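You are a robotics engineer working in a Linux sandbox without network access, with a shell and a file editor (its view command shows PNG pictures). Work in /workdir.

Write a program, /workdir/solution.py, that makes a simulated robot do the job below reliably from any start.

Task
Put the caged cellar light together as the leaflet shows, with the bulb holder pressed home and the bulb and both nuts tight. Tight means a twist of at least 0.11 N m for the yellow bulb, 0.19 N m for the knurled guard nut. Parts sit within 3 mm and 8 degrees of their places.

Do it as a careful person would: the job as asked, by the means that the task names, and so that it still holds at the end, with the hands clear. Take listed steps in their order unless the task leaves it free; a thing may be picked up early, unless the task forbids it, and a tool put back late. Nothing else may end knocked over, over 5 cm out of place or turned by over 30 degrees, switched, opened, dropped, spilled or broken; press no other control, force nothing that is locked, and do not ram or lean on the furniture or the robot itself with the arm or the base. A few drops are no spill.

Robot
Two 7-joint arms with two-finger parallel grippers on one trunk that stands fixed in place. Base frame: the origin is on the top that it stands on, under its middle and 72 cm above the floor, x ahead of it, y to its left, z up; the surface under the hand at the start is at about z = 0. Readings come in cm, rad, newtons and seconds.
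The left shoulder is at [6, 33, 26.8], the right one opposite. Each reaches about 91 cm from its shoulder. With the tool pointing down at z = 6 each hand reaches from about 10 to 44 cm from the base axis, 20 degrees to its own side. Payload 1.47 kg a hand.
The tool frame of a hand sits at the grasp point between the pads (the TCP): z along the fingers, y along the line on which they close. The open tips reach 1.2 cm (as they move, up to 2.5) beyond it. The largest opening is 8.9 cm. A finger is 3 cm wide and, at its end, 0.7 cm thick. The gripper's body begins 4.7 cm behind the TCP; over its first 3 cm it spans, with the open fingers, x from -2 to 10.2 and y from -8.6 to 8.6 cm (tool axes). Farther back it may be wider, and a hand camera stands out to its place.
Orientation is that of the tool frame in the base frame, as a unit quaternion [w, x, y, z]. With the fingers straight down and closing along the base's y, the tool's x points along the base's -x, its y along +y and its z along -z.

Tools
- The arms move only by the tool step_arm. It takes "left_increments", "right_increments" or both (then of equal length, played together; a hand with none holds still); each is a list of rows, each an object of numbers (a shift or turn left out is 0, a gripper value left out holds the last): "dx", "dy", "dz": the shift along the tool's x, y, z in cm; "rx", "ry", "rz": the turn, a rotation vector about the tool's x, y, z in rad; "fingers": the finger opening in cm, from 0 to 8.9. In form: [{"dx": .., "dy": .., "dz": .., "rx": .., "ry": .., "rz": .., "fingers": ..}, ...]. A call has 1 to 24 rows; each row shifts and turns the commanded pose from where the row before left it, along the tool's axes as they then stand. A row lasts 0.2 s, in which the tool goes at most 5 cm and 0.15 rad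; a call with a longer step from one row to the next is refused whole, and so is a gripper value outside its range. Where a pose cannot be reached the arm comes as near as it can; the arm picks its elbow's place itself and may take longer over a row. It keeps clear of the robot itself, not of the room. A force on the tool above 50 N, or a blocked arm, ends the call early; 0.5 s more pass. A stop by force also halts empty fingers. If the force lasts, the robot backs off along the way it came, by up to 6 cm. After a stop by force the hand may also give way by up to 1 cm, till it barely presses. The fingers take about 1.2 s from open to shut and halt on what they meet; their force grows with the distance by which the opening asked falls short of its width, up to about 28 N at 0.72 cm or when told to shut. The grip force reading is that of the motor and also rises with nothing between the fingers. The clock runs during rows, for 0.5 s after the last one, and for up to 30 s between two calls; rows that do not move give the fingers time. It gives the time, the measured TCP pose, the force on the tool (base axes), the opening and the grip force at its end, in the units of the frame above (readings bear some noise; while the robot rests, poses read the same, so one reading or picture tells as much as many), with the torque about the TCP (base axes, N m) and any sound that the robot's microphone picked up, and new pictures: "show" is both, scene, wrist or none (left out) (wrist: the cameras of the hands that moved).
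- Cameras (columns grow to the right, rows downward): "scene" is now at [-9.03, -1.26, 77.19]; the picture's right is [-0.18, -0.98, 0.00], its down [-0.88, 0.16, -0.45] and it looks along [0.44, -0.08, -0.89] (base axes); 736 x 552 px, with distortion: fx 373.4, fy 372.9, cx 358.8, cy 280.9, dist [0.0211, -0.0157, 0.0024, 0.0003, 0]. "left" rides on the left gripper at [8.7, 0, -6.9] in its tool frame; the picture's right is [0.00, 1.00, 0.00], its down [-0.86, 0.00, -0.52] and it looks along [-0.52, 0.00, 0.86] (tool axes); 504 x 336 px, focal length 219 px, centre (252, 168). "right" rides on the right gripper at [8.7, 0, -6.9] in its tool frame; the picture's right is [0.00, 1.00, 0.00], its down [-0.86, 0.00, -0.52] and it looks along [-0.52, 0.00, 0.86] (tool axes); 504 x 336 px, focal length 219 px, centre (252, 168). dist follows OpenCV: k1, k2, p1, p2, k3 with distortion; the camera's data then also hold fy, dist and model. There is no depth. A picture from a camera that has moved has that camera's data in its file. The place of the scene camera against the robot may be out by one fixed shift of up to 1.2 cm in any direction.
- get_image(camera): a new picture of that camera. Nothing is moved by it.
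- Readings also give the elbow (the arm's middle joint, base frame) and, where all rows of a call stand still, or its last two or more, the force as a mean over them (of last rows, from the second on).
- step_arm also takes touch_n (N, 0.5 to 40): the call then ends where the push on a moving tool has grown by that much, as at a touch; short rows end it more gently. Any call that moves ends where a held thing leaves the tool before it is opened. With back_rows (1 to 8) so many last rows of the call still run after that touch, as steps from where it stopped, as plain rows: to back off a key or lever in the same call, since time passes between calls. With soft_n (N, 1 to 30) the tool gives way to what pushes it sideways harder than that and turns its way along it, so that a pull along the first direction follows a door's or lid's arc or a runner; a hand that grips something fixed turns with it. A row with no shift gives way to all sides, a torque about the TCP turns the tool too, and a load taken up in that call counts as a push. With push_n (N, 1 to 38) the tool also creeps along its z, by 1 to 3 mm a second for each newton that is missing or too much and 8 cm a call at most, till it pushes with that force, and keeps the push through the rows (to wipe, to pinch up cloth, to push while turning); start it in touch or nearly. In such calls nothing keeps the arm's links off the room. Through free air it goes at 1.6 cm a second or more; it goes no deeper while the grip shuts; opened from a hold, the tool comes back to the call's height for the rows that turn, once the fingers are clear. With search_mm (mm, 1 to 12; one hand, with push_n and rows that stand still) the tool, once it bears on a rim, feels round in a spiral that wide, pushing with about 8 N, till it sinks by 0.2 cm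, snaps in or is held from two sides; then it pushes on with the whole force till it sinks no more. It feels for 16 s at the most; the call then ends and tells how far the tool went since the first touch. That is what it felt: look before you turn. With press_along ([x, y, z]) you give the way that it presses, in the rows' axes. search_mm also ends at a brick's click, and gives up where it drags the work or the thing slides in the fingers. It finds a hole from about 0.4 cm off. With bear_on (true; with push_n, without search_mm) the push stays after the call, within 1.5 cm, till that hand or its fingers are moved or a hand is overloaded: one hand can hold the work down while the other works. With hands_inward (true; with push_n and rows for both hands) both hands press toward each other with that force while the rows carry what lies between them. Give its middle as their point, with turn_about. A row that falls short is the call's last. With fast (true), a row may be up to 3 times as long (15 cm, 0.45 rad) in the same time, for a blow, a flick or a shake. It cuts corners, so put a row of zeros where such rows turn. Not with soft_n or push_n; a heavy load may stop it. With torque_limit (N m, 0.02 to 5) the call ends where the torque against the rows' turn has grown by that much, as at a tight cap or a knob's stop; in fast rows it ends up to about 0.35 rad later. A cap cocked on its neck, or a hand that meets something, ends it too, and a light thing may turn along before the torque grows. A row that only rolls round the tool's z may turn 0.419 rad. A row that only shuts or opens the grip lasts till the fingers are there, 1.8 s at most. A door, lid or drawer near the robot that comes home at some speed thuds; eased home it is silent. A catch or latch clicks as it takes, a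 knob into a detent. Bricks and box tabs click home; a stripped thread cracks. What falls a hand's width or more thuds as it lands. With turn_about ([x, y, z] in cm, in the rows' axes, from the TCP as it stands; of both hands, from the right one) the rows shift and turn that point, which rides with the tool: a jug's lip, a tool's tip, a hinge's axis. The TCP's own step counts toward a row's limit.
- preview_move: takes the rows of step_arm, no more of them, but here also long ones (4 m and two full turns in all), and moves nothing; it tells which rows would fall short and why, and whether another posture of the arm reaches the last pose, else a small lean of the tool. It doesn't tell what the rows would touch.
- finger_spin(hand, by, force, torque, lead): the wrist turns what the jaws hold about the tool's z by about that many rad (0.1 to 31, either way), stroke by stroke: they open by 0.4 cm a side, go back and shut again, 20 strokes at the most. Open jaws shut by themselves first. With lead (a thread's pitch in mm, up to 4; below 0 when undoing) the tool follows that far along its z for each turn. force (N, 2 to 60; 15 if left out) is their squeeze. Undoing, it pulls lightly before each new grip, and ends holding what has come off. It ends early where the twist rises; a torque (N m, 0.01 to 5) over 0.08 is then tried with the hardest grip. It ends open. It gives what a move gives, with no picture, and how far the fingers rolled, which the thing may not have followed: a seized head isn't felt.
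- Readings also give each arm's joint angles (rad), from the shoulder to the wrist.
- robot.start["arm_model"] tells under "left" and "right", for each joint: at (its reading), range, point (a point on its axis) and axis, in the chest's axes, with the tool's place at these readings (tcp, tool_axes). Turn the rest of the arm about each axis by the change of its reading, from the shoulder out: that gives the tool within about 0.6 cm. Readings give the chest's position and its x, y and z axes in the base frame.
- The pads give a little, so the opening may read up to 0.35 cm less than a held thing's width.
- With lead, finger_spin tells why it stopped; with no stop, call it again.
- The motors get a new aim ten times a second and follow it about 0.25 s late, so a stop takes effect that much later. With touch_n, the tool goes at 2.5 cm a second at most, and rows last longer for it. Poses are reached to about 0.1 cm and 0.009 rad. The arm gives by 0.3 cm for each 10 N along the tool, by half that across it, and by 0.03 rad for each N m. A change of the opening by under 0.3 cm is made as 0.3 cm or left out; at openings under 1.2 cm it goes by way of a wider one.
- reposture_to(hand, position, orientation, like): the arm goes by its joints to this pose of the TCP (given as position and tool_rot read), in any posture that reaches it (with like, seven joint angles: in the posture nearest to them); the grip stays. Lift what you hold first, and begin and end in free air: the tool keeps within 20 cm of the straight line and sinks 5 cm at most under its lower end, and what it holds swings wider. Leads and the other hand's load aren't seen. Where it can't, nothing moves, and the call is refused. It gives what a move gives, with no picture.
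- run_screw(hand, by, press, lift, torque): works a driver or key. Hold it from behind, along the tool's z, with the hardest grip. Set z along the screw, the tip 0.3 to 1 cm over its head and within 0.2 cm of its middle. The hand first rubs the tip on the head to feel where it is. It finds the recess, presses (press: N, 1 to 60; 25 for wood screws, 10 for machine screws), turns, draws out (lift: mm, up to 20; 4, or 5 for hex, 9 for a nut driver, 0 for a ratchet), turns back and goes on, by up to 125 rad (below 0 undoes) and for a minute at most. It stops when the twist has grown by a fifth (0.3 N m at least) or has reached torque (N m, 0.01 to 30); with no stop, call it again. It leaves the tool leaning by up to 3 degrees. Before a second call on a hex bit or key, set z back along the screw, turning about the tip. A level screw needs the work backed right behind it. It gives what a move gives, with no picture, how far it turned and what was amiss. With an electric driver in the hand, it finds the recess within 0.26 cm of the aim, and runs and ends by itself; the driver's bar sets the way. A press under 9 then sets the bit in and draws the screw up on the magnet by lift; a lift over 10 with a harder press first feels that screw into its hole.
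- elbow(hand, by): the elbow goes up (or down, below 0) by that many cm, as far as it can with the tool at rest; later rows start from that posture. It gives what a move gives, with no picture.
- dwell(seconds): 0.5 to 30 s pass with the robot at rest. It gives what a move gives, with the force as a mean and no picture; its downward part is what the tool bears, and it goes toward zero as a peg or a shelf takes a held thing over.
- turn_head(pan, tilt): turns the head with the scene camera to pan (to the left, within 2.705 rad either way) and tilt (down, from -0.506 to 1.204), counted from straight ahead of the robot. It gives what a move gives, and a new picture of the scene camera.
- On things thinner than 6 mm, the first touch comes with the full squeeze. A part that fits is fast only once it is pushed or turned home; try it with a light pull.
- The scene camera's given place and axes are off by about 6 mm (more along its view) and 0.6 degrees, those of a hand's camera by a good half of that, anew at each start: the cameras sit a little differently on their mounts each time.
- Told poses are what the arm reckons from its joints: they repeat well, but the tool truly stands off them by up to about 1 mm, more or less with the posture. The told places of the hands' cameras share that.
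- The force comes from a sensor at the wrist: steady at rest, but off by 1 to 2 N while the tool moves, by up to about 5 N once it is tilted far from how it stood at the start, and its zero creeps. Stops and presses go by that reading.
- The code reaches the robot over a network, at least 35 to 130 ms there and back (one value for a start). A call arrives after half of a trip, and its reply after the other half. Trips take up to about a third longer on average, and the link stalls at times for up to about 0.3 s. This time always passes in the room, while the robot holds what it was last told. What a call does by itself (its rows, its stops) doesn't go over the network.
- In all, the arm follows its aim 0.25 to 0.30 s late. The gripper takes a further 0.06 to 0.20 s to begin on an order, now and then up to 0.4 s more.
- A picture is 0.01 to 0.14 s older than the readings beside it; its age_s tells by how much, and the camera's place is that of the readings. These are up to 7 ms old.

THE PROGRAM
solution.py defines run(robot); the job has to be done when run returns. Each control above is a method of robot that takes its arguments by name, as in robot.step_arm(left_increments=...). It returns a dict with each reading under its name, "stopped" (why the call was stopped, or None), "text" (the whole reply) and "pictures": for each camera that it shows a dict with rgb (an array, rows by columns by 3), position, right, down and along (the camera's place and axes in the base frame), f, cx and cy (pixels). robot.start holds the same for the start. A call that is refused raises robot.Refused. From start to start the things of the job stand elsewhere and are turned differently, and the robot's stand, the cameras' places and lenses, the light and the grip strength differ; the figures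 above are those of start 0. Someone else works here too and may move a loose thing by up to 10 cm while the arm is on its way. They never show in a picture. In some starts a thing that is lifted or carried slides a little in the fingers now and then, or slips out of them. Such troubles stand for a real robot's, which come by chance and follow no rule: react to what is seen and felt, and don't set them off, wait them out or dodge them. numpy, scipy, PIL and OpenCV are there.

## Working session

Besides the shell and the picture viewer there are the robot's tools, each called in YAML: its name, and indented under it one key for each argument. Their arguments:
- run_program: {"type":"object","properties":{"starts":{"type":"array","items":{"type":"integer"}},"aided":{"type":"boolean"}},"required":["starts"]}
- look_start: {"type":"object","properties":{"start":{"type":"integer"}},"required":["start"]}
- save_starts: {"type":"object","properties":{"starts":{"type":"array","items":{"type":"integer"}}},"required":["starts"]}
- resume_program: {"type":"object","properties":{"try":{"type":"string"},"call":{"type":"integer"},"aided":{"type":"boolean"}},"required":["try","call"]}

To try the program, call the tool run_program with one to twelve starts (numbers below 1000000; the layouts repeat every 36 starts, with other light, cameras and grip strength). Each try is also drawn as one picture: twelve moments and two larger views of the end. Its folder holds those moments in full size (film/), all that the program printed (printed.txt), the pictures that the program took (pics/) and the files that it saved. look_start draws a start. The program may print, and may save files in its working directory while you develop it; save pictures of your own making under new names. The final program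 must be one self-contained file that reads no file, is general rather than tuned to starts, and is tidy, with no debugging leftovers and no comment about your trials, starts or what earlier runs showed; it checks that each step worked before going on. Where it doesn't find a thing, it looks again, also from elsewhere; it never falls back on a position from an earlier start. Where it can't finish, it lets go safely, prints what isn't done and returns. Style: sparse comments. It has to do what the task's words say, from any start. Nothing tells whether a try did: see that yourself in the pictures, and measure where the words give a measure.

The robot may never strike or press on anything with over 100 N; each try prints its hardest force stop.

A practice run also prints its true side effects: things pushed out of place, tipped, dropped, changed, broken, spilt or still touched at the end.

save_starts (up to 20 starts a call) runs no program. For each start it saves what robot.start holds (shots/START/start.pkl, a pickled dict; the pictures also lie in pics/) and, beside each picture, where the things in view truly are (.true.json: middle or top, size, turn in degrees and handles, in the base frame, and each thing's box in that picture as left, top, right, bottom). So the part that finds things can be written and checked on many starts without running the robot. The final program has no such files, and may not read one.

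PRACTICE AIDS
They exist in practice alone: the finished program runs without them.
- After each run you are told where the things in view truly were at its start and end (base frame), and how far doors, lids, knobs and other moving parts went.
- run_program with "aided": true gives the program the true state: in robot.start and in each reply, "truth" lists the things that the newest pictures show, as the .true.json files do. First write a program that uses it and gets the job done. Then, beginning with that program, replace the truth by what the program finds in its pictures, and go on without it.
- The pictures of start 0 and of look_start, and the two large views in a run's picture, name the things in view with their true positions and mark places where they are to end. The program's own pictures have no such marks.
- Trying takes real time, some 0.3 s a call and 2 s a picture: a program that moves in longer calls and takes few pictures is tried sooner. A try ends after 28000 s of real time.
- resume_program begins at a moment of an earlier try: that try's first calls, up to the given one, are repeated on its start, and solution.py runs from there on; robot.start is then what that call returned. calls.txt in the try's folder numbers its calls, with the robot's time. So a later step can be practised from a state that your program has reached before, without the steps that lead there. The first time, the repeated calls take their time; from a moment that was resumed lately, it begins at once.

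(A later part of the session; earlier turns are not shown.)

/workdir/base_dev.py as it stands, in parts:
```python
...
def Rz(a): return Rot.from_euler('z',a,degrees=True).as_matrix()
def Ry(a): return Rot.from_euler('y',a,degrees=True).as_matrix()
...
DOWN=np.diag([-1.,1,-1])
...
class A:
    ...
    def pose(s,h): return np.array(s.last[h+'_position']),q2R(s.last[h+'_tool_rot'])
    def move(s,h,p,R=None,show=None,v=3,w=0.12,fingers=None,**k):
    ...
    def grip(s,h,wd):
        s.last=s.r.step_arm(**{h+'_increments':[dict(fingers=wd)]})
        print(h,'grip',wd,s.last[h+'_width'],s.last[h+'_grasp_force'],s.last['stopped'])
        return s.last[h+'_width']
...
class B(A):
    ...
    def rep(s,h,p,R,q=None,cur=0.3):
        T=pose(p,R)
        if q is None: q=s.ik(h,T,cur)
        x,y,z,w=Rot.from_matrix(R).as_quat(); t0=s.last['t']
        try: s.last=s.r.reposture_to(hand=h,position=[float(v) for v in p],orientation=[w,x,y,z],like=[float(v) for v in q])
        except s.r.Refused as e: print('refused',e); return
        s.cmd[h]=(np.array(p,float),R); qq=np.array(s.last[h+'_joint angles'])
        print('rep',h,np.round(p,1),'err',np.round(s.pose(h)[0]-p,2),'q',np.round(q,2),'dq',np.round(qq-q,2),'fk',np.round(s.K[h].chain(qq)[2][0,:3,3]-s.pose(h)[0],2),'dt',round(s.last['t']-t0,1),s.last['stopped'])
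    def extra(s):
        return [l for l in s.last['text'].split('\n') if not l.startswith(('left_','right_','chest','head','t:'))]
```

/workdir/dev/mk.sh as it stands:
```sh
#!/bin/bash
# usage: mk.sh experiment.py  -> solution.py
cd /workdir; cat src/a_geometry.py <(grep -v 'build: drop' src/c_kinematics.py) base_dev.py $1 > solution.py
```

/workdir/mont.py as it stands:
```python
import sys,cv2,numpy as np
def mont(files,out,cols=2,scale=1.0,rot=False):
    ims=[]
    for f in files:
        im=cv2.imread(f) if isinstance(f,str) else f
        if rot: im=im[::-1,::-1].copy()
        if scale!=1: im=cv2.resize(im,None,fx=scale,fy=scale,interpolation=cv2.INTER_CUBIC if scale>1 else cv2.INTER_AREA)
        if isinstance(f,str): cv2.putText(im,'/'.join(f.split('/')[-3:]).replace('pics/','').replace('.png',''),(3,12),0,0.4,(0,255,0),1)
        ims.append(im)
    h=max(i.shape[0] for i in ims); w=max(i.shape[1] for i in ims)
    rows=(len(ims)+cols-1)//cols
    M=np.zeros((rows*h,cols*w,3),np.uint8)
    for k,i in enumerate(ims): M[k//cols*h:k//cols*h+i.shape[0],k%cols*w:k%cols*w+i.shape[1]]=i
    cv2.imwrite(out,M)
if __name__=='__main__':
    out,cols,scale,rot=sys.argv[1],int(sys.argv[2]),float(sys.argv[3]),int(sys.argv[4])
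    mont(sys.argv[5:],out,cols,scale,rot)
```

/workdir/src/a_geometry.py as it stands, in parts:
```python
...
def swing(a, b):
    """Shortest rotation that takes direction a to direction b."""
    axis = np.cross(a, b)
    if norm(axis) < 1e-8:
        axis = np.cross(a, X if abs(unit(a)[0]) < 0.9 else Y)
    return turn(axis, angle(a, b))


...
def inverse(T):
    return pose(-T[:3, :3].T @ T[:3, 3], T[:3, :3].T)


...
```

```bash
cd /workdir
cat >> base_dev.py <<'E'
    def call(s,h,rows,tag='',**k):
        s.last=s.r.step_arm(**{h+'_increments':rows},**k); s.cmd[h]=s.pose(h); s.say(h,tag)
    def say(s,h,tag=''):
        L=s.last; print(tag,'t',L['t'],L[h+'_position'],'F',L[h+'_ft_force'],'M',L[h+'_wrist_torque'],'w',L[h+'_width'],L[h+'_grasp_force'],L['stopped'],[e for e in s.extra() if 'joints allow' not in e])
    def spin(s,h,**k):
        s.last=s.r.finger_spin(hand=h,**k); s.cmd[h]=s.pose(h); s.say(h,'spin %s'%k); print('   q7',s.last[h+'_joint angles'][6],'yaw',np.round(np.degrees(Rot.from_matrix(s.pose(h)[1]@DOWN.T).as_rotvec()),1))
    def go(s,h,p,R=None,**k):
        import io,contextlib
        with contextlib.redirect_stdout(io.StringIO()): s.move(h,p,R,**k)
        if s.last['stopped'] or 'reach' in s.last['text'] or k.get('show') or 'touch_n' in k: s.say(h,'go %s'%np.round(p,2))
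def tipz(w): return 1.2+np.sqrt(5.5**2-(3.5465-(8.87-w)/2)**2)-4.2039
E
cat > dev/e2.py <<'E'
def run(robot):
    a=B(robot); h='right'
    a.rep('left',[30,25,30],DOWN)
    a.rep(h,[36.2,-26,16],DOWN); a.go(h,[36.2,-26,6.6],fingers=5.5); a.grip(h,0); a.say(h,'gripped')
    a.go(h,[36.2,-26,8.6],v=0.5,show='wrist'); a.go(h,[36.2,-26,12]); a.go(h,[31.2,-11,12],show='wrist')
    a.go(h,[31.2,-11,10.4])
    for i in range(10): a.go(h,[31.2,-11,10.2-0.2*i],touch_n=20); a.cmd[h]=(np.array([31.2,-11,10.2-0.2*i]),DOWN) if not a.last['stopped'] else a.cmd[h]
    a.call(h,[{}]*10,'push',push_n=30)
    a.grip(h,6); a.go(h,[31.2,-11,14],DOWN,show='wrist')
    print('collar')
    R=Rz(0)@DOWN
    a.go(h,[43.6,-23.5,14]); a.go(h,[43.6,-23.5,tipz(4.7)+0.3],fingers=6.5); a.grip(h,0); a.say(h,'gripped')
    a.go(h,[43.6,-23.5,14]); a.go(h,[31.2,-11,12],show='wrist')
    a.go(h,[31.2,-11,6.3+tipz(4.7)+0.1],touch_n=6,v=0.4)
    a.grip(h,6.5); a.go(h,[31.2,-11,14],DOWN,show='wrist')
    print('bulb')
    c=np.array([43.1,-37.7,1.7]); d=np.array([0,-np.sin(np.radians(82.5)),np.cos(np.radians(82.5))]); ball=c+2.05*d
    R=Rz(90)@Ry(-37.5)@DOWN
    p=ball+[0,0,0.7]-0.3*R[:,2]
    a.go(h,[36,-20,24])
    a.rep(h,p-12*R[:,2]+[0,0,5],R); a.go(h,p-8*R[:,2],show='wrist',fingers=6.5); a.go(h,p,touch_n=8); a.grip(h,0); a.say(h,'gripped')
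    a.go(h,p+[0,0,14],show='wrist')
    O=pose(c,swing(Z,d)); G=inverse(O)@pose(p,R)
    Tn=pose([31.2,-11,8.5+4.15+1.5],swing(d,Z)@swing(Z,d))@G
    Rn=Tn[:3,:3]; print(np.round(Tn,2))
    O2=pose([31.2,-11,8.5+4.15+1.5],Rz(-150)@swing(d,Z)@swing(Z,d)); Tn=O2@G
    a.rep(h,Tn[:3,3]+[0,0,6],Tn[:3,:3]); a.go(h,Tn[:3,3],show='both')
    a.go(h,Tn[:3,3]-[0,0,4],touch_n=4,v=0.3,show='wrist')
    a.grip(h,7); a.go(h,a.cmd[h][0]-6*Tn[:3,2],show='wrist')
    a.rep(h,[31.2,-11,24],DOWN)
    a.go(h,[31.2,-11,20],show='wrist')
E
dev/mk.sh dev/e2.py
```

```text
(no output)
```

run_program:
  starts: [21]

```text
start 21: the program ran to its end; ended at 65 s after 42 calls; force stops 0; side effects: none; picture: runs/007_start21/film.png
truly, at the start (base frame, cm): copper collar middle [43.6, -23.5, 0.8], turned 114.0 degrees; globe gasket middle [26.2, 13.8, 2.3], turned -90.0 degrees; glass globe middle [16.4, -1.9, 5.6], turned 15.0 degrees; wire guard middle [36.0, 9.0, 7.7], turned -90.0 degrees; porcelain bulb holder middle [36.2, -26.0, 4.2], turned -90.0 degrees; yellow bulb middle [43.1, -37.7, 1.7], turned 40.0 degrees; knurled guard nut middle [22.6, -42.7, 0.8], turned -17.0 degrees; knurled guard nut middle [37.4, -40.5, 2.0], turned 155.0 degrees; light base middle [31.8, -11.0, 3.9], turned -90.0 degrees; light parts board middle [31.2, -11.0, 1.6], turned -90.0 degrees; cellar light leaflet middle [59.5, -6.8, 13.3], turned -90.0 degrees
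truly, at the end (base frame, cm): copper collar middle [31.3, -11.0, 7.1], turned 119.0 degrees; globe gasket middle [26.2, 13.8, 2.3], turned -90.0 degrees; glass globe middle [16.4, -1.9, 5.6], turned 15.0 degrees; wire guard middle [36.0, 9.0, 7.7], turned -90.0 degrees; porcelain bulb holder middle [31.3, -11.0, 6.5], turned -90.0 degrees; yellow bulb middle [47.4, -16.6, 1.8], turned -161.0 degrees; knurled guard nut middle [22.6, -42.7, 0.8], turned -17.0 degrees; knurled guard nut middle [36.9, -40.6, 2.0], turned 155.0 degrees; light base middle [31.9, -11.0, 3.9], turned -90.0 degrees; light parts board middle [31.2, -11.0, 1.6], turned -90.0 degrees; projector lamp middle [34.8, 31.3, 4.6], turned -90.0 degrees; knurled hood nut middle [26.5, 30.0, 1.8], turned -90.0 degrees; barrel holder middle [44.0, 31.3, 4.0], turned -90.0 degrees; cellar light leaflet middle [59.5, -6.8, 13.3], turned -90.0 degrees; knurled hood nut middle [26.5, 35.6, 1.8], turned -90.0 degrees; slide carrier middle [37.0, 39.3, 3.3], turned 0.0 degrees
 asked; the commanded pose now lies on the row's line, as far along as the tool got"]
right grip 6.5 6.48 0.0 None
go [ 31.2 -11.   14. ] t 39.5 [31.16, -11.1, 14.07] F [0.1, 0.0, 0.3] M [-0.01, 0.0, 0.0] w 6.48 0.0 None []
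bulb
rep right [ 43.1 -47.2  17.4] err [-0.02 -0.06  0.02] q [-0.87  0.12  0.23  2.11  0.49  1.37  0.72] dq [-0.04  0.    0.05 -0.   -0.01 -0.    0.01] fk [-0.01 -0.01 -0.02] dt 3.2 None
go [ 43.1  -44.79   9.25] t 45.5 [43.04, -44.77, 9.21] F [-0.9, -0.8, -0.3] M [0.15, -0.11, -0.14] w 6.48 0.1 None []
go [ 43.1  -39.92   2.91] t 49.5 [43.25, -40.34, 3.68] F [0.2, 0.2, 3.0] M [0.14, 0.0, -0.12] w 6.48 0.5 stopped in row 3 (right hand): the force on the tool changed by as much as was asked; the commanded pose now lies on the row's line, as far along as the tool got ["stopped in row 3 (right hand): the force on the tool changed by as much as was asked; the commanded pose now lies on the row's line, as far along as the tool got"]
right grip 0 4.08 27.7 None
gripped t 51.4 [43.1, -40.66, 3.98] F [-4.8, -2.6, 12.8] M [0.09, 0.27, -0.05] w 4.08 27.7 None []
go [ 43.1  -39.92  16.91] t 53.0 [42.79, -40.01, 16.87] F [-0.6, -0.5, -0.3] M [0.11, -0.1, -0.11] w 4.08 27.3 None []
[[ -0.    -1.     0.    31.2 ]
 [ -0.71   0.    -0.71 -10.09]
 [  0.71  -0.    -0.71  16.5 ]
 [  0.     0.     0.     1.  ]]
rep right [ 31.7 -11.8  22.5] err [0.02 0.   0.06] q [-0.05 -0.34  0.23  2.5   0.81  1.4  -2.26] dq [ 0.04  0.   -0.03 -0.   -0.01 -0.    0.01] fk [0.02 0.04 0.04] dt 4.4 None
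go [ 31.65 -11.78  16.5 ] t 58.4 [31.64, -11.74, 16.56] F [-1.3, -0.8, 0.8] M [0.02, -0.25, -0.2] w 4.08 27.1 None []
go [ 31.65 -11.78  12.5 ] t 59.8 [31.71, -11.79, 15.87] F [-0.6, -1.4, 1.5] M [0.1, -0.08, -0.11] w 4.08 27.0 stopped in row 4 (right hand): the force on the tool changed by as much as was asked; the commanded pose now lies on the row's line, as far along as the tool got ["stopped in row 4 (right hand): the force on the tool changed by as much as was asked; the commanded pose now lies on the row's line, as far along as the tool got"]
right grip 7 6.96 0.1 None
go [ 33.83 -15.46  20.11] t 62.5 [33.75, -15.54, 20.06] F [-0.7, -0.5, 0.9] M [0.0, -0.15, -0.12] w 6.96 0.0 None []
rep right [ 31.2 -11.   24. ] err [0.01 0.01 0.  ] q [ 0.58 -0.48  0.12  2.45  0.06  1.16 -2.48] dq [ 0.02  0.   -0.01 -0.   -0.01  0.    0.01] fk [-0.02  0.03  0.01] dt 1.6 None
go [ 31.2 -11.   20. ] t 65.1 [31.23, -11.02, 19.99] F [0.0, 0.2, 0.3] M [-0.03, -0.02, 0.0] w 6.96 0.2 None []
```

```bash
cd /workdir; sed -i "s/L\['stopped'\],\[e for e in s.extra() if 'joints allow' not in e\])/(L['stopped'] or '')[:90],[e[:260] for e in s.extra() if 'joints allow' not in e and not e.startswith('stopped')])/" base_dev.py; head -22 runs/007_start21/printed.txt | cut -c1-250;  python3 mont.py /tmp/m1.png 4 0.9 1 $(ls runs/007_start21/pics/*right.png | tail -n +2)
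```

```text
rep left [30 25 30] err [-0.01  0.03 -0.02] q [ 0.75 -0.84 -0.29  2.48 -0.21  1.48 -2.57] dq [ 0.   -0.01 -0.    0.   -0.   -0.    0.  ] fk [-0.04 -0.01 -0.03] dt 1.8 None
rep right [ 36.2 -26.   16. ] err [-0.02  0.05 -0.05] q [-0.89 -0.91  1.02  2.63  0.79  1.23  2.71] dq [ 0.    0.01 -0.    0.   -0.01 -0.01  0.  ] fk [ 0.03 -0.06  0.03] dt 1.4 None
right grip 0 3.56 26.4 None
gripped t 6.7 [36.14, -25.97, 6.59] F [-0.3, -0.1, 0.5] M [0.02, -0.04, -0.01] w 3.56 26.4 None []
go [ 36.2 -26.    8.6] t 8.1 [36.19, -25.99, 8.62] F [-0.2, -0.4, -0.4] M [0.05, -0.04, -0.02] w 3.56 26.8 None []
go [ 31.2 -11.   12. ] t 10.9 [31.22, -10.96, 11.95] F [-0.3, 0.1, -0.6] M [-0.02, -0.05, -0.01] w 3.56 27.3 None []
go [ 31.2 -11.   10.2] t 12.6 [31.19, -10.98, 10.19] F [0.0, -0.2, -0.4] M [0.04, 0.0, -0.01] w 3.56 27.4 None []
go [ 31.2 -11.   10. ] t 13.4 [31.21, -10.98, 10.05] F [-0.1, -0.6, -0.5] M [0.08, -0.01, -0.01] w 3.56 27.0 None []
go [ 31.2 -11.    9.8] t 14.2 [31.19, -10.99, 9.87] F [-0.6, -0.3, 2.3] M [0.05, 0.03, -0.03] w 3.56 27.3 None []
go [ 31.2 -11.    9.6] t 15.0 [31.18, -10.96, 9.78] F [-1.2, -0.2, 3.4] M [0.04, 0.02, -0.04] w 3.56 26.7 None []
go [ 31.2 -11.    9.4] t 15.8 [31.21, -10.99, 9.66] F [-2.2, -0.5, 6.1] M [0.01, 0.07, -0.06] w 3.56 26.8 None []
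go [ 31.2 -11.    9.2] t 16.6 [31.21, -10.97, 9.49] F [-2.9, -0.9, 7.1] M [0.04, 0.08, -0.1] w 3.56 26.6 None []
go [ 31.2 -11.    9. ] t 17.5 [31.23, -10.96, 9.4] F [-4.2, -1.5, 11.1] M [-0.01, 0.12, -0.09] w 3.56 27.0 None []
go [ 31.2 -11.    8.8] t 18.3 [31.33, -10.96, 9.32] F [-3.4, -2.2, 14.2] M [-0.05, 0.12, -0.07] w 3.56 26.9 None []
go [ 31.2 -11.    8.6] t 19.1 [31.34, -10.97, 9.28] F [-3.0, -1.7, 15.9] M [-0.02, 0.1, -0.07] w 3.56 27.0 None []
go [ 31.2 -11.    8.4] t 19.9 [31.36, -10.96, 9.24] F [-4.4, -3.5, 19.1] M [-0.1, -0.02, -0.04] w 3.56 27.0 None []
push t 22.5 [31.32, -10.96, 8.76] F [-10.3, -4.0, 28.8] M [-0.14, 0.14, -0.03] w 3.56 26.6 None ['heard: snap']
right grip 6 5.96 0.0 None
go [ 31.2 -11.   14. ] t 25.8 [31.13, -11.01, 12.89] F [0.0, -0.1, -0.1] M [0.0, -0.01, -0.02] w 5.96 0.1 None []
collar
right grip 0 4.68 27.2 None
gripped t 31.0 [43.42, -23.62, 2.56] F [-0.1, 0.0, 0.4] M [-0.01, -0.01, 0.0] w 4.68 27.2 None []
```

View /tmp/m1.png

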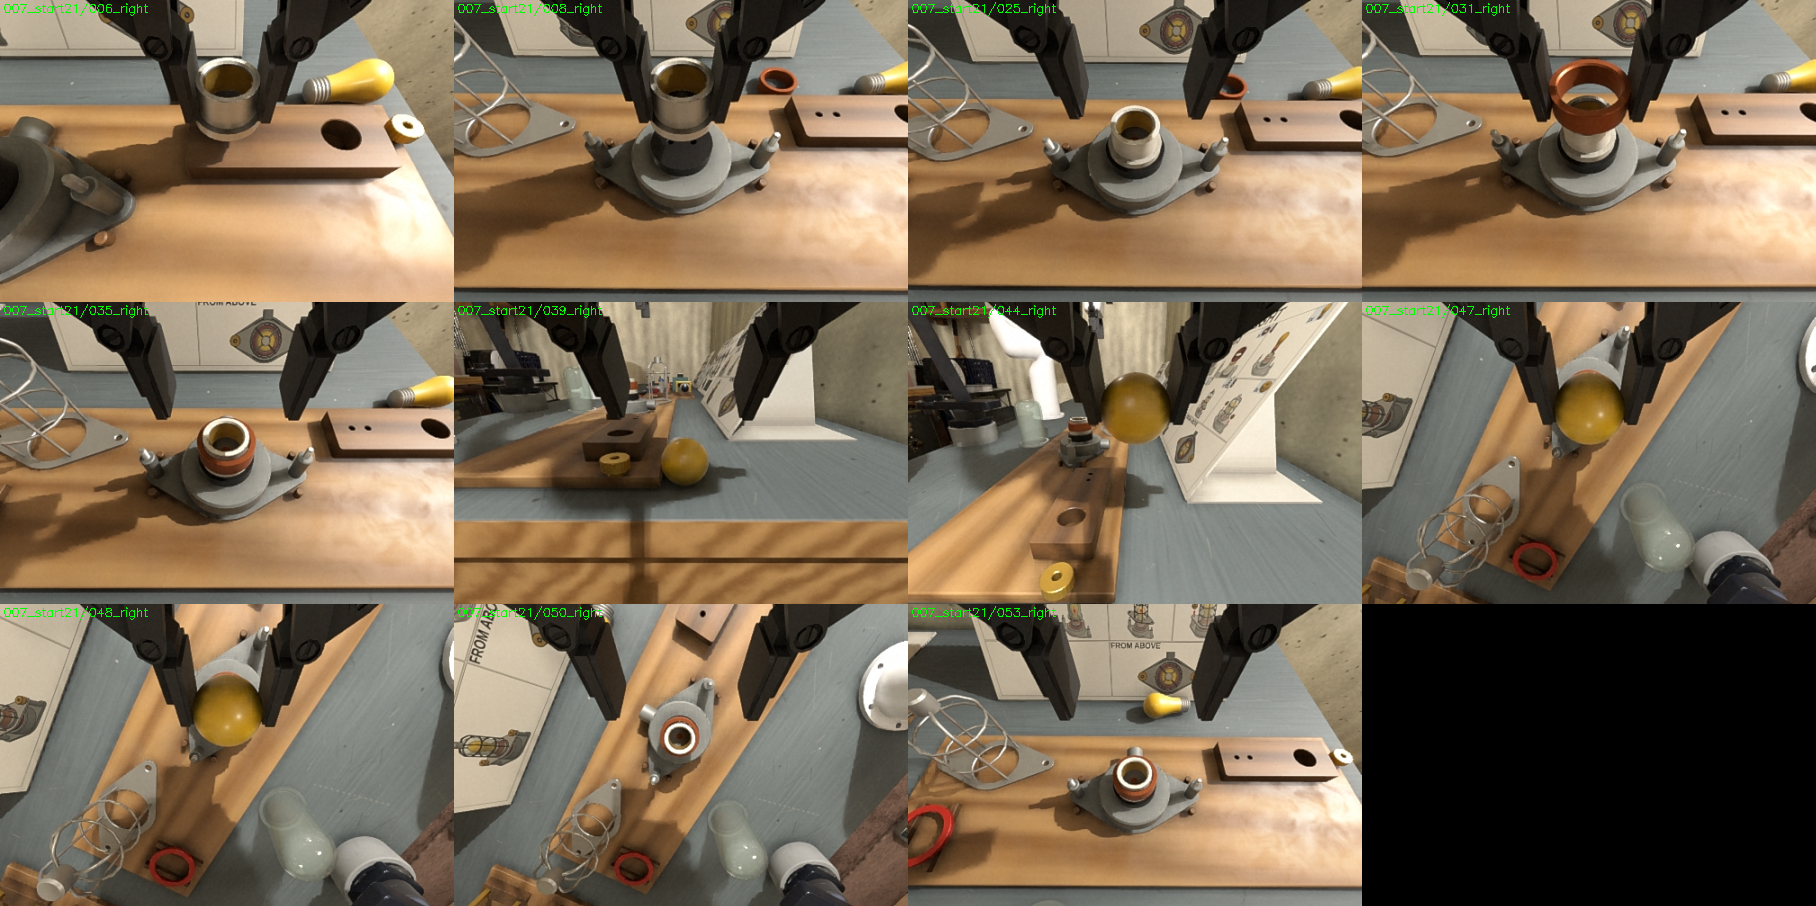

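```bash
cd /workdir
sed -n 28,34p runs/007_start21/calls.txt; sed -n 23,24p runs/007_start21/printed.txt | cut -c1-200
cat > dev/e3.py <<'E'
def run(robot):
    print('arm_model' in robot.start, list(robot.start['pictures']))
    a=B(robot); h='right'
    c=np.array([43.1,-37.7,1.7]); d=np.array([0,-np.sin(np.radians(82.5)),np.cos(np.radians(82.5))]); ball=c+2.05*d+[0,0,0.13]
    R=Rz(90)@Ry(-37.5)@DOWN
    p=ball+[0,-0.3,2.06]
    a.rep(h,[36,-20,24],DOWN)
    a.rep(h,p-12*R[:,2]+[0,0,5],R); a.go(h,p-8*R[:,2],fingers=5.8); a.go(h,p,touch_n=8,show='wrist'); a.grip(h,0); a.say(h,'gripped')
    a.go(h,p+[0,0,14])
    O=pose(c+[0,0,0.05],swing(Z,d)); G=inverse(O)@pose(p,R)
    O2=pose([31.2,-11,8.5+4.15+0.7],Rz(-60)@swing(d,Z)@swing(Z,d)); Tn=O2@G
    a.rep('left',[36,6,19],Rz(-100)@Ry(-30)@DOWN)
    a.rep(h,Tn[:3,3]+[0,0,6],Tn[:3,:3]); a.go(h,Tn[:3,3],show='wrist'); robot.get_image(camera='left')
    print('cap at rim when tcp z=',Tn[2,3]-0.7)
    a.go(h,Tn[:3,3]-[0,0,4],touch_n=4,v=0.2); robot.get_image(camera='left')
    a.call(h,[{}]*5,'search',push_n=6,search_mm=4,press_along=[float(v) for v in Tn[:3,:3].T@[0,0,-1]]); robot.get_image(camera='left')
    a.grip(h,7); robot.get_image(camera='left'); a.go(h,a.cmd[h][0]-6*Tn[:3,2])
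    a.rep(h,[31.2,-11,22],DOWN)
    a.go(h,[31.2,-11,20],show='wrist')
E
dev/mk.sh dev/e3.py
```

```text
28 38.5 s step_arm
29 39.5 s step_arm
30 41.1 s step_arm
31 44.3 s reposture_to
32 45.5 s step_arm
33 49.5 s step_arm
34 51.4 s step_arm
go [ 31.2 -11.   12. ] t 34.4 [31.09, -11.1, 11.92] F [-0.3, -0.2, -0.4] M [0.04, -0.04, 0.0] w 4.68 26.8 None []
go [ 31.2 -11.    8.7] t 37.0 [31.19, -11.01, 8.83] F [-0.2, -0.1, 0.8] M [0.03, -0.02, -0.01] w 4.68 26.6 stopped in row 9 (right hand): the force on the tool changed by as much as was asked; the com
```

resume_program:
  try: "runs/007_start21"
  call: 29

```text
start 21: the program ran to its end; ended at 79 s after 19 calls; force stops 0; side effects: none; picture: runs/008_start21/film.png
truly, at the start (base frame, cm): copper collar middle [43.6, -23.5, 0.8], turned 114.0 degrees; globe gasket middle [26.2, 13.8, 2.3], turned -90.0 degrees; glass globe middle [16.4, -1.9, 5.6], turned 15.0 degrees; wire guard middle [36.0, 9.0, 7.7], turned -90.0 degrees; porcelain bulb holder middle [36.2, -26.0, 4.2], turned -90.0 degrees; yellow bulb middle [43.1, -37.7, 1.7], turned 40.0 degrees; knurled guard nut middle [22.6, -42.7, 0.8], turned -17.0 degrees; knurled guard nut middle [37.4, -40.5, 2.0], turned 155.0 degrees; light base middle [31.8, -11.0, 3.9], turned -90.0 degrees; light parts board middle [31.2, -11.0, 1.6], turned -90.0 degrees; cellar light leaflet middle [59.5, -6.8, 13.3], turned -90.0 degrees
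truly, at the end (base frame, cm): copper collar middle [31.2, -10.9, 7.1], turned 118.0 degrees; globe gasket middle [26.2, 13.8, 2.3], turned -90.0 degrees; glass globe middle [16.4, -1.9, 5.6], turned 15.0 degrees; wire guard middle [36.0, 9.0, 7.7], turned -90.0 degrees; porcelain bulb holder middle [31.2, -10.8, 6.5], turned -90.0 degrees; yellow bulb middle [31.2, -10.9, 11.0], turned 21.0 degrees; knurled guard nut middle [22.6, -42.7, 0.8], turned -17.0 degrees; knurled guard nut middle [37.4, -40.5, 2.0], turned 155.0 degrees; light base middle [31.8, -10.9, 3.9], turned -90.0 degrees; light parts board middle [31.2, -11.0, 1.6], turned -90.0 degrees; cellar light leaflet middle [59.5, -6.8, 13.3], turned -90.0 degrees; projector lamp middle [34.8, 31.3, 4.6], turned -90.0 degrees; barrel holder middle [44.0, 31.3, 4.0], turned -90.0 degrees; knurled hood nut middle [26.5, 30.0, 1.8], turned -90.0 degrees; projector parts board middle [36.0, 35.8, 1.4], turned -90.0 degrees; knurled hood nut middle [26.5, 35.6, 1.8], turned -90.0 degrees
True ['right']
rep right [ 36 -20  24] err [-0.03 -0.03  0.03] q [-0.93 -1.09  0.95  2.4   0.8   1.58  2.79] dq [ 0.02  0.02 -0.01  0.01 -0.02 -0.02  0.02] fk [-0.   -0.03  0.02] dt 1.1 None
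rep right [ 43.1 -47.3  18.7] err [ 0.    0.01 -0.04] q [-0.9   0.11  0.26  2.09  0.49  1.4   0.73] dq [-0.11  0.    0.11  0.   -0.01 -0.01  0.  ] fk [-0.03 -0.04  0.  ] dt 3.2 None
go [ 43.1  -40.03   4.16] t 48.8 [43.08, -39.98, 4.16] F [-0.8, -0.9, -0.1] M [0.16, -0.12, -0.11] w 5.76 0.1  []
right grip 0 4.08 28.0 None
gripped t 50.2 [43.08, -39.99, 4.17] F [-1.1, -0.7, 0.0] M [0.15, -0.11, -0.12] w 4.08 28.0  []
rep left [36  6 19] err [ 0.04  0.04 -0.05] q [ 0.78 -0.29 -0.24  2.54  0.61  0.78  1.52] dq [-0.06  0.    0.05  0.    0.02  0.01 -0.01] fk [-0.01  0.05  0.01] dt 5.4 None
rep right [ 33. -10.  22.] err [-0.02  0.02 -0.05] q [-1.45 -0.88  1.68  1.7   0.54  2.11  2.64] dq [ 0.01 -0.03 -0.02 -0.    0.01  0.01 -0.02] fk [ 0.05 -0.03  0.02] dt 2.9 None
go [33.   -9.96 15.98] t 61.4 [32.97, -9.94, 15.94] F [-0.8, 0.0, 1.8] M [0.09, -0.3, 0.07] w 4.08 28.3  []
cap at rim when tcp z= 15.276759509763048
go [33.   -9.96 11.98] t 63.8 [33.09, -10.0, 14.87] F [-0.3, -0.5, 2.6] M [0.11, -0.33, 0.08] w 4.08 27.6 stopped in row 8 (right hand): the force on the tool changed by as much as was asked; the  []
search t 69.3 [33.12, -10.16, 13.76] F [-0.8, -0.3, 2.6] M [0.12, -0.28, 0.05] w 4.08 28.3 stopped in row 5 (right hand): it sank and bears again, or is held from two sides; the com ['the right tool went since the first touch: [0.05, -0.19, -1.1]']
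right grip 7 7.04 0.0 None
rep right [ 31.2 -11.   22. ] err [-0.02  0.01 -0.03] q [ 0.57 -0.46  0.13  2.5   0.07  1.1  -2.48] dq [ 0.  0. -0.  0. -0. -0.  0.] fk [ 0.04 -0.   -0.01] dt 6.5 None
go [ 31.2 -11.   20. ] t 79.1 [31.23, -11.0, 20.01] F [0.3, -0.1, 0.4] M [0.02, 0.03, 0.0] w 7.04 0.1  []
```

```bash
cd /workdir; cat > dev/e4.py <<'E'
def run(robot):
    a=B(robot); h='right'
    a.go(h,[31.2,-10.9,14.0],DOWN,fingers=5.5); a.say(h)
    for k in range(3):
        a.spin(h,by=4,force=15,torque=0.15,lead=3)
        robot.get_image(camera='left')
    a.spin(h,by=12,force=15,torque=0.15,lead=3)
    print(a.last['text'][-900:])
    robot.get_image(camera='left')
    a.go(h,a.cmd[h][0]+[0,0,8],show='wrist')
E
dev/mk.sh dev/e4.py
```

```text
(no output)
```

```bash
cd /workdir; tail -2 runs/008_start21/calls.txt
```

```text
47 78.3 s reposture_to
48 79.1 s step_arm
```

resume_program:
  try: "runs/008_start21"
  call: 48

```text
start 21: the program ran to its end; ended at 148 s after 10 calls; force stops 0; side effects: none; picture: runs/009_start21/film.png
truly, at the start (base frame, cm): copper collar middle [43.6, -23.5, 0.8], turned 114.0 degrees; globe gasket middle [26.2, 13.8, 2.3], turned -90.0 degrees; glass globe middle [16.4, -1.9, 5.6], turned 15.0 degrees; wire guard middle [36.0, 9.0, 7.7], turned -90.0 degrees; porcelain bulb holder middle [36.2, -26.0, 4.2], turned -90.0 degrees; yellow bulb middle [43.1, -37.7, 1.7], turned 40.0 degrees; knurled guard nut middle [22.6, -42.7, 0.8], turned -17.0 degrees; knurled guard nut middle [37.4, -40.5, 2.0], turned 155.0 degrees; light base middle [31.8, -11.0, 3.9], turned -90.0 degrees; light parts board middle [31.2, -11.0, 1.6], turned -90.0 degrees; cellar light leaflet middle [59.5, -6.8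, 13.3], turned -90.0 degrees
truly, at the end (base frame, cm): copper collar middle [31.3, -11.1, 7.1], turned 115.0 degrees; globe gasket middle [26.2, 13.8, 2.3], turned -90.0 degrees; glass globe middle [16.4, -1.9, 5.6], turned 15.0 degrees; wire guard middle [36.0, 9.0, 7.7], turned -90.0 degrees; porcelain bulb holder middle [31.2, -11.0, 6.5], turned -93.0 degrees; yellow bulb middle [31.2, -11.0, 10.5], turned -161.0 degrees; knurled guard nut middle [22.6, -42.7, 0.8], turned -17.0 degrees; knurled guard nut middle [37.4, -40.5, 2.0], turned 155.0 degrees; light base middle [31.8, -11.1, 3.9], turned -93.0 degrees; light parts board middle [31.2, -11.0, 1.6], turned -90.0 degrees; cellar light leaflet middle [59.5, -6.8, 13.3], turned -90.0 degrees; projector lamp middle [34.8, 31.3, 4.6], turned -90.0 degrees; barrel holder middle [44.0, 31.3, 4.0], turned -90.0 degrees; knurled hood nut middle [26.5, 30.0, 1.8], turned -90.0 degrees; projector parts board middle [36.0, 35.8, 1.4], turned -90.0 degrees; knurled hood nut middle [26.5, 35.6, 1.8], turned -90.0 degrees
 t 80.3 [31.12, -10.94, 14.01] F [-0.1, -0.1, 0.0] M [0.01, -0.03, 0.0] w 5.44 0.1  []
spin {'by': 4, 'force': 15, 'torque': 0.15, 'lead': 3} t 89.8 [31.21, -11.02, 13.79] F [-0.3, -0.3, 0.0] M [0.03, -0.04, 0.01] w 6.04 0.0  ['fingers rolled: 3.997', 'strokes: 2']
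   q7 1.321 yaw [ 0.000e+00 -1.000e-01  1.306e+02]
spin {'by': 4, 'force': 15, 'torque': 0.15, 'lead': 3} t 108.9 [31.17, -11.01, 13.72] F [0.2, -0.2, 0.0] M [0.03, 0.01, 0.01] w 6.04 0.1  ['fingers rolled: 3.997', 'strokes: 3']
   q7 2.093 yaw [-0.1 -0.3 82.9]
spin {'by': 4, 'force': 15, 'torque': 0.15, 'lead': 3} t 134.3 [31.09, -11.05, 13.66] F [-0.2, -0.6, 0.1] M [0.09, -0.03, 0.02] w 6.04 0.0 the twist at the wrist rose to the torque asked for ['fingers rolled: 1.1', 'strokes: 3']
   q7 -0.272 yaw [ 9.000e-01  1.000e-01 -1.295e+02]
spin {'by': 12, 'force': 15, 'torque': 0.15, 'lead': 3} t 147.0 [31.13, -11.05, 13.67] F [0.2, -0.1, 0.3] M [0.03, 0.03, -0.01] w 6.04 0.1 the twist at the wrist rose to the torque asked for ['fingers rolled: 0.017', 'strokes: 2']
   q7 -0.223 yaw [ 9.000e-01  1.000e-01 -1.325e+02]
0
left_position: [36.01, 6.04, 18.96]
left_tool_rot: [0.167, 0.74, 0.621, -0.198]
left_ft_force: [-0.3, 0.4, 0.0]
left_mean force: [-0.23, 0.43, -0.03]
left_wrist_torque: [-0.05, -0.04, 0.02]
left_width: 8.88
left_grasp_force: 0.1
left_joint angles: [0.721, -0.288, -0.187, 2.543, 0.634, 0.787, 1.501]
left_elbow: [4.09, 36.01, 56.38]
right_position: [31.13, -11.05, 13.67]
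right_tool_rot: [-0.001, 0.915, 0.403, 0.006]
right_ft_force: [0.2, -0.1, 0.3]
right_mean force: [0.28, -0.21, 0.41]
right_wrist_torque: [0.03, 0.03, -0.01]
right_width: 6.04
right_grasp_force: 0.1
right_joint angles: [0.408, -0.353, 0.314, 2.663, 0.147, 0.808, -0.223]
right_elbow: [0.4, -33.7, 55.99]
chest position: [-0.0, 0.0, 26.8]
chest axes: [[1.0, 0.0, 0.0], [0.0, 1.0, 0.0], [0.0, 0.0, 1.0]]
head pan, tilt: [-0.218, 1.098]
fingers rolled: 0.017
strokes: 2
stopped: the twist at the wrist rose to the torque asked for
go [ 31.13 -11.05  21.67] t 148.3 [31.05, -11.08, 21.68] F [-0.1, 0.0, 0.4] M [0.0, 0.0, 0.0] w 6.04 0.0  []
```

```bash
cd /workdir
cat > dev/e5.py <<'E'
def run(robot):
    a=B(robot); h='right'
    a.rep('left',[26.2,13.8,20],DOWN)
    a.rep('left',[26.2,13.8,20],Rz(90)@DOWN)
    a.go('left',[26.2,13.8,1.6+tipz(6.8)],show='wrist')
    for w in(7.1,6.8,6.5,6.2):
        a.grip('left',w); a.last=robot.step_arm(left_increments=[{}],show='wrist'); a.say('left')
    a.grip('left',8); a.grip('left',6.6)
    a.go('left',[26.2,13.8,8],show='wrist')
    a.grip('left',0); a.last=robot.step_arm(left_increments=[{}],show='wrist'); a.say('left')
    a.go('left',[26.2,13.8,1.6+tipz(6.8)+0.4]); a.grip('left',8.9); a.go('left',[26.2,13.8,20],show='wrist')
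    a.rep(h,[37.4,-40.5,14],Rz(90)@DOWN); a.go(h,[37.4,-40.5,1.75+2.49],fingers=3.4); a.grip(h,0); a.say(h,'nut')
    a.go(h,[37.4,-40.5,14],show='wrist'); R=Rz(90)@DOWN
    a.rep(h,[31.2,-18.2,14],R); a.go(h,[31.2,-18.2,10.2],show='wrist'); print('rim at',6.6+0.55+2.49)
    a.go(h,[31.2,-18.2,8],touch_n=3,v=0.15)
    a.call(h,[{}]*5,'search',push_n=5,search_mm=3)
    a.last=robot.step_arm(right_increments=[{}],show='wrist')
    a.call(h,[dict(rz=-0.3)]*2,'back',push_n=3)
    for k in range(4):
        a.call(h,[dict(rz=0.3)]*8,'turn',push_n=3,torque_limit=0.1)
        if k==1: 
            a.grip(h,3.4); a.call(h,[dict(rz=-0.4)]*12,'rewind',show='wrist'); a.grip(h,0)
    a.grip(h,3.4)
    for k in range(4):
        a.spin(h,by=6.28,force=15,torque=0.25,lead=1.5)
        a.last=robot.step_arm(right_increments=[{}],show='wrist')
    a.go(h,a.cmd[h][0]+[0,0,5],show='wrist')
E
dev/mk.sh dev/e5.py
```

```text
(no output)
```

run_program:
  starts: [21]
  aided: true

```text
start 21: the program ran to its end; ended at 197 s after 46 calls; force stops 0; side effects: none; picture: runs/010_start21/film.png
truly, at the start (base frame, cm): copper collar middle [43.6, -23.5, 0.8], turned 114.0 degrees; globe gasket middle [26.2, 13.8, 2.3], turned -90.0 degrees; glass globe middle [16.4, -1.9, 5.6], turned 15.0 degrees; wire guard middle [36.0, 9.0, 7.7], turned -90.0 degrees; porcelain bulb holder middle [36.2, -26.0, 4.2], turned -90.0 degrees; yellow bulb middle [43.1, -37.7, 1.7], turned 40.0 degrees; knurled guard nut middle [22.6, -42.7, 0.8], turned -17.0 degrees; knurled guard nut middle [37.4, -40.5, 2.0], turned 155.0 degrees; light base middle [31.8, -11.0, 3.9], turned -90.0 degrees; light parts board middle [31.2, -11.0, 1.6], turned -90.0 degrees; cellar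 light leaflet middle [59.5, -6.8, 13.3], turned -90.0 degrees
truly, at the end (base frame, cm): globe gasket middle [26.2, 14.4, 2.3], turned -87.0 degrees; glass globe middle [16.4, -1.9, 5.6], turned 15.0 degrees; wire guard middle [36.0, 9.0, 7.7], turned -90.0 degrees; porcelain bulb holder middle [36.2, -26.0, 4.2], turned -90.0 degrees; yellow bulb middle [43.1, -37.7, 1.7], turned 40.0 degrees; knurled guard nut middle [22.6, -42.7, 0.8], turned -17.0 degrees; knurled guard nut middle [31.1, -17.8, 6.5], turned 108.0 degrees; light base middle [31.7, -10.6, 3.9], turned -91.0 degrees; light parts board middle [31.2, -11.0, 1.6], turned -90.0 degrees; knurled hood nut middle [26.5, 30.0, 1.8], turned -90.0 degrees; projector lamp middle [34.8, 31.3, 4.6], turned -90.0 degrees; knurled hood nut middle [26.5, 35.6, 1.8], turned -90.0 degrees; barrel holder middle [44.0, 31.3, 4.0], turned -90.0 degrees; cellar light leaflet middle [59.5, -6.8, 13.3], turned -90.0 degrees; projector parts board middle [36.0, 35.8, 1.4], turned -90.0 degrees; slide carrier middle [37.0, 39.3, 3.3], turned 0.0 degrees
[37.33, -40.48, 14.07] F [0.0, -0.6, -0.1] M [0.09, 0.01, 0.0] w 2.4 28.0  []
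rep right [ 31.2 -18.2  14. ] err [-0.04  0.02  0.  ] q [ 0.11 -0.54  0.43  2.77  0.28  0.89  1.88] dq [ 0.    0.   -0.   -0.   -0.    0.    0.01] fk [-0.03  0.03 -0.02] dt 1.9 None
go [ 31.2 -18.2  10.2] t 35.2 [31.17, -18.16, 10.18] F [-0.3, -0.1, -0.1] M [0.02, -0.05, 0.0] w 2.4 28.0  []
rim at 9.64
go [ 31.2 -18.2   8. ] t 37.4 [31.18, -18.19, 9.25] F [0.1, -0.2, 0.3] M [0.01, 0.04, 0.0] w 2.4 27.8 stopped in row 8 (right hand): the force on the tool changed by as much as was asked; the  []
search t 54.4 [31.32, -17.86, 9.17] F [-2.7, 0.4, 3.7] M [0.06, -0.05, 0.02] w 2.36 28.1  ['the right tool went since the first touch: [0.13, 0.33, -0.08]']
back t 56.2 [31.41, -17.88, 9.16] F [1.7, -0.2, 0.7] M [-0.02, -0.02, -0.21] w 2.36 27.9  []
turn t 58.5 [31.41, -17.82, 9.08] F [-3.1, 0.2, 9.1] M [0.08, 0.01, 0.02] w 2.36 28.3  []
turn t 59.3 [31.4, -17.81, 9.06] F [-2.2, 1.1, 6.7] M [0.07, -0.04, -0.01] w 2.36 28.1  ['right hand out of reach, approached as far as the arm can: row 1 (row 1: joint 7 at its end (1 is at the shoulder); short by 0.0 cm and 0.192 rad)']
right grip 3.4 3.36 0.1 None
rewind t 63.9 [31.42, -17.87, 8.97] F [-0.1, 0.2, -0.1] M [-0.03, -0.02, 0.0] w 3.36 0.1  []
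right grip 0 2.4 27.8 None
turn t 67.5 [31.38, -17.8, 8.89] F [0.1, 2.6, 2.8] M [0.11, 0.02, 0.01] w 2.4 27.9  []
turn t 69.7 [31.33, -17.91, 8.85] F [-0.8, -2.4, 4.1] M [0.02, -0.01, 0.02] w 2.4 28.3  []
right grip 3.4 3.36 0.0 None
spin {'by': 6.28, 'force': 15, 'torque': 0.25, 'lead': 1.5} t 107.0 [31.32, -17.81, 8.74] F [0.0, 0.2, 0.1] M [-0.03, -0.01, 0.0] w 3.56 0.0  ['fingers rolled: 6.283', 'strokes: 4']
   q7 0.421 yaw [  0.3  -0.2 160.2]
spin {'by': 6.28, 'force': 15, 'torque': 0.25, 'lead': 1.5} t 136.6 [31.26, -17.79, 8.61] F [0.1, -0.1, 0.5] M [0.02, 0.0, 0.01] w 3.56 0.1  ['fingers rolled: 6.283', 'strokes: 4']
   q7 0.574 yaw [  0.3  -0.2 160.2]
spin {'by': 6.28, 'force': 15, 'torque': 0.25, 'lead': 1.5} t 165.9 [31.24, -17.77, 8.48] F [-0.1, -0.4, 0.1] M [0.06, -0.01, 0.0] w 3.56 0.1  ['fingers rolled: 6.283', 'strokes: 4']
   q7 0.634 yaw [  0.8  -0.3 160.4]
spin {'by': 6.28, 'force': 15, 'torque': 0.25, 'lead': 1.5} t 195.1 [31.14, -17.77, 8.41] F [0.0, 0.2, 0.1] M [-0.02, -0.02, 0.01] w 3.56 0.1  ['fingers rolled: 6.283', 'strokes: 4']
   q7 0.668 yaw [  1.3   0.  160.4]
go [ 31.14 -17.77  13.41] t 197.0 [31.19, -17.75, 13.31] F [-0.1, 0.0, -0.1] M [0.01, -0.02, 0.01] w 3.56 0.0  []
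```

```bash
cd /workdir; sed -n 3,22p runs/010_start21/printed.txt | cut -c1-150 | grep -v '^left grip'; python3 -c "
import cv2,mont,glob
L=sorted(glob.glob('runs/010_start21/pics/*left.png'))[1:]; R=sorted(glob.glob('runs/010_start21/pics/*right.png'))[1:]
ims=[cv2.imread(f)[90:290,130:380] for f in L]+[cv2.resize(cv2.imread(f)[130:250,177:327],(250,200),interpolation=cv2.INTER_CUBIC) for f in R]
mont.mont(ims,'/tmp/m1.png',6,1.2,True)"
```

```text
go [26.2  13.8   3.49] t 6.4 [26.24, 13.85, 3.48] F [-0.1, -0.1, 0.0] M [0.02, -0.01, 0.0] w 8.88 0.0  []
 t 8.6 [26.2, 13.84, 3.46] F [0.0, -0.2, 0.0] M [0.03, 0.0, 0.01] w 7.08 0.1  []
 t 10.8 [26.23, 13.85, 3.54] F [-0.1, -0.3, -0.2] M [0.06, 0.0, 0.0] w 6.8 0.0  []
 t 12.9 [26.23, 13.85, 3.54] F [0.3, -0.4, -0.1] M [0.06, 0.05, 0.01] w 6.4 0.4  []
 t 14.8 [26.23, 13.86, 3.53] F [0.0, -0.2, -0.1] M [0.03, 0.01, 0.0] w 6.12 0.8  []
go [26.2 13.8  8. ] t 18.4 [26.22, 13.74, 8.07] F [0.1, -0.8, -0.1] M [0.1, 0.0, -0.01] w 6.44 1.3  []
 t 21.0 [26.12, 13.78, 8.02] F [0.2, -0.2, -0.2] M [0.03, 0.03, -0.01] w 0.0 22.6  []
go [26.2 13.8 20. ] t 25.9 [26.22, 13.85, 20.08] F [-0.2, -0.2, -0.6] M [0.03, -0.03, -0.01] w 8.88 0.2  []
rep right [ 37.4 -40.5  14. ] err [ 0.01 -0.02  0.02] q [-0.73 -0.42  0.5   2.68  0.26  0.86  1.13] dq [-0.02 -0.01  0.01  0.    0.02 -0.   -0.01] fk 
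right grip 0 2.4 27.3 None
nut t 30.9 [37.44, -40.53, 4.18] F [0.2, -0.2, 0.7] M [0.02, 0.03, 0.0] w 2.4 27.3  []
go [ 37.4 -40.5  14. ] t 32.3 [37.33, -40.48, 14.07] F [0.0, -0.6, -0.1] M [0.09, 0.01, 0.0] w 2.4 28.0  []
```

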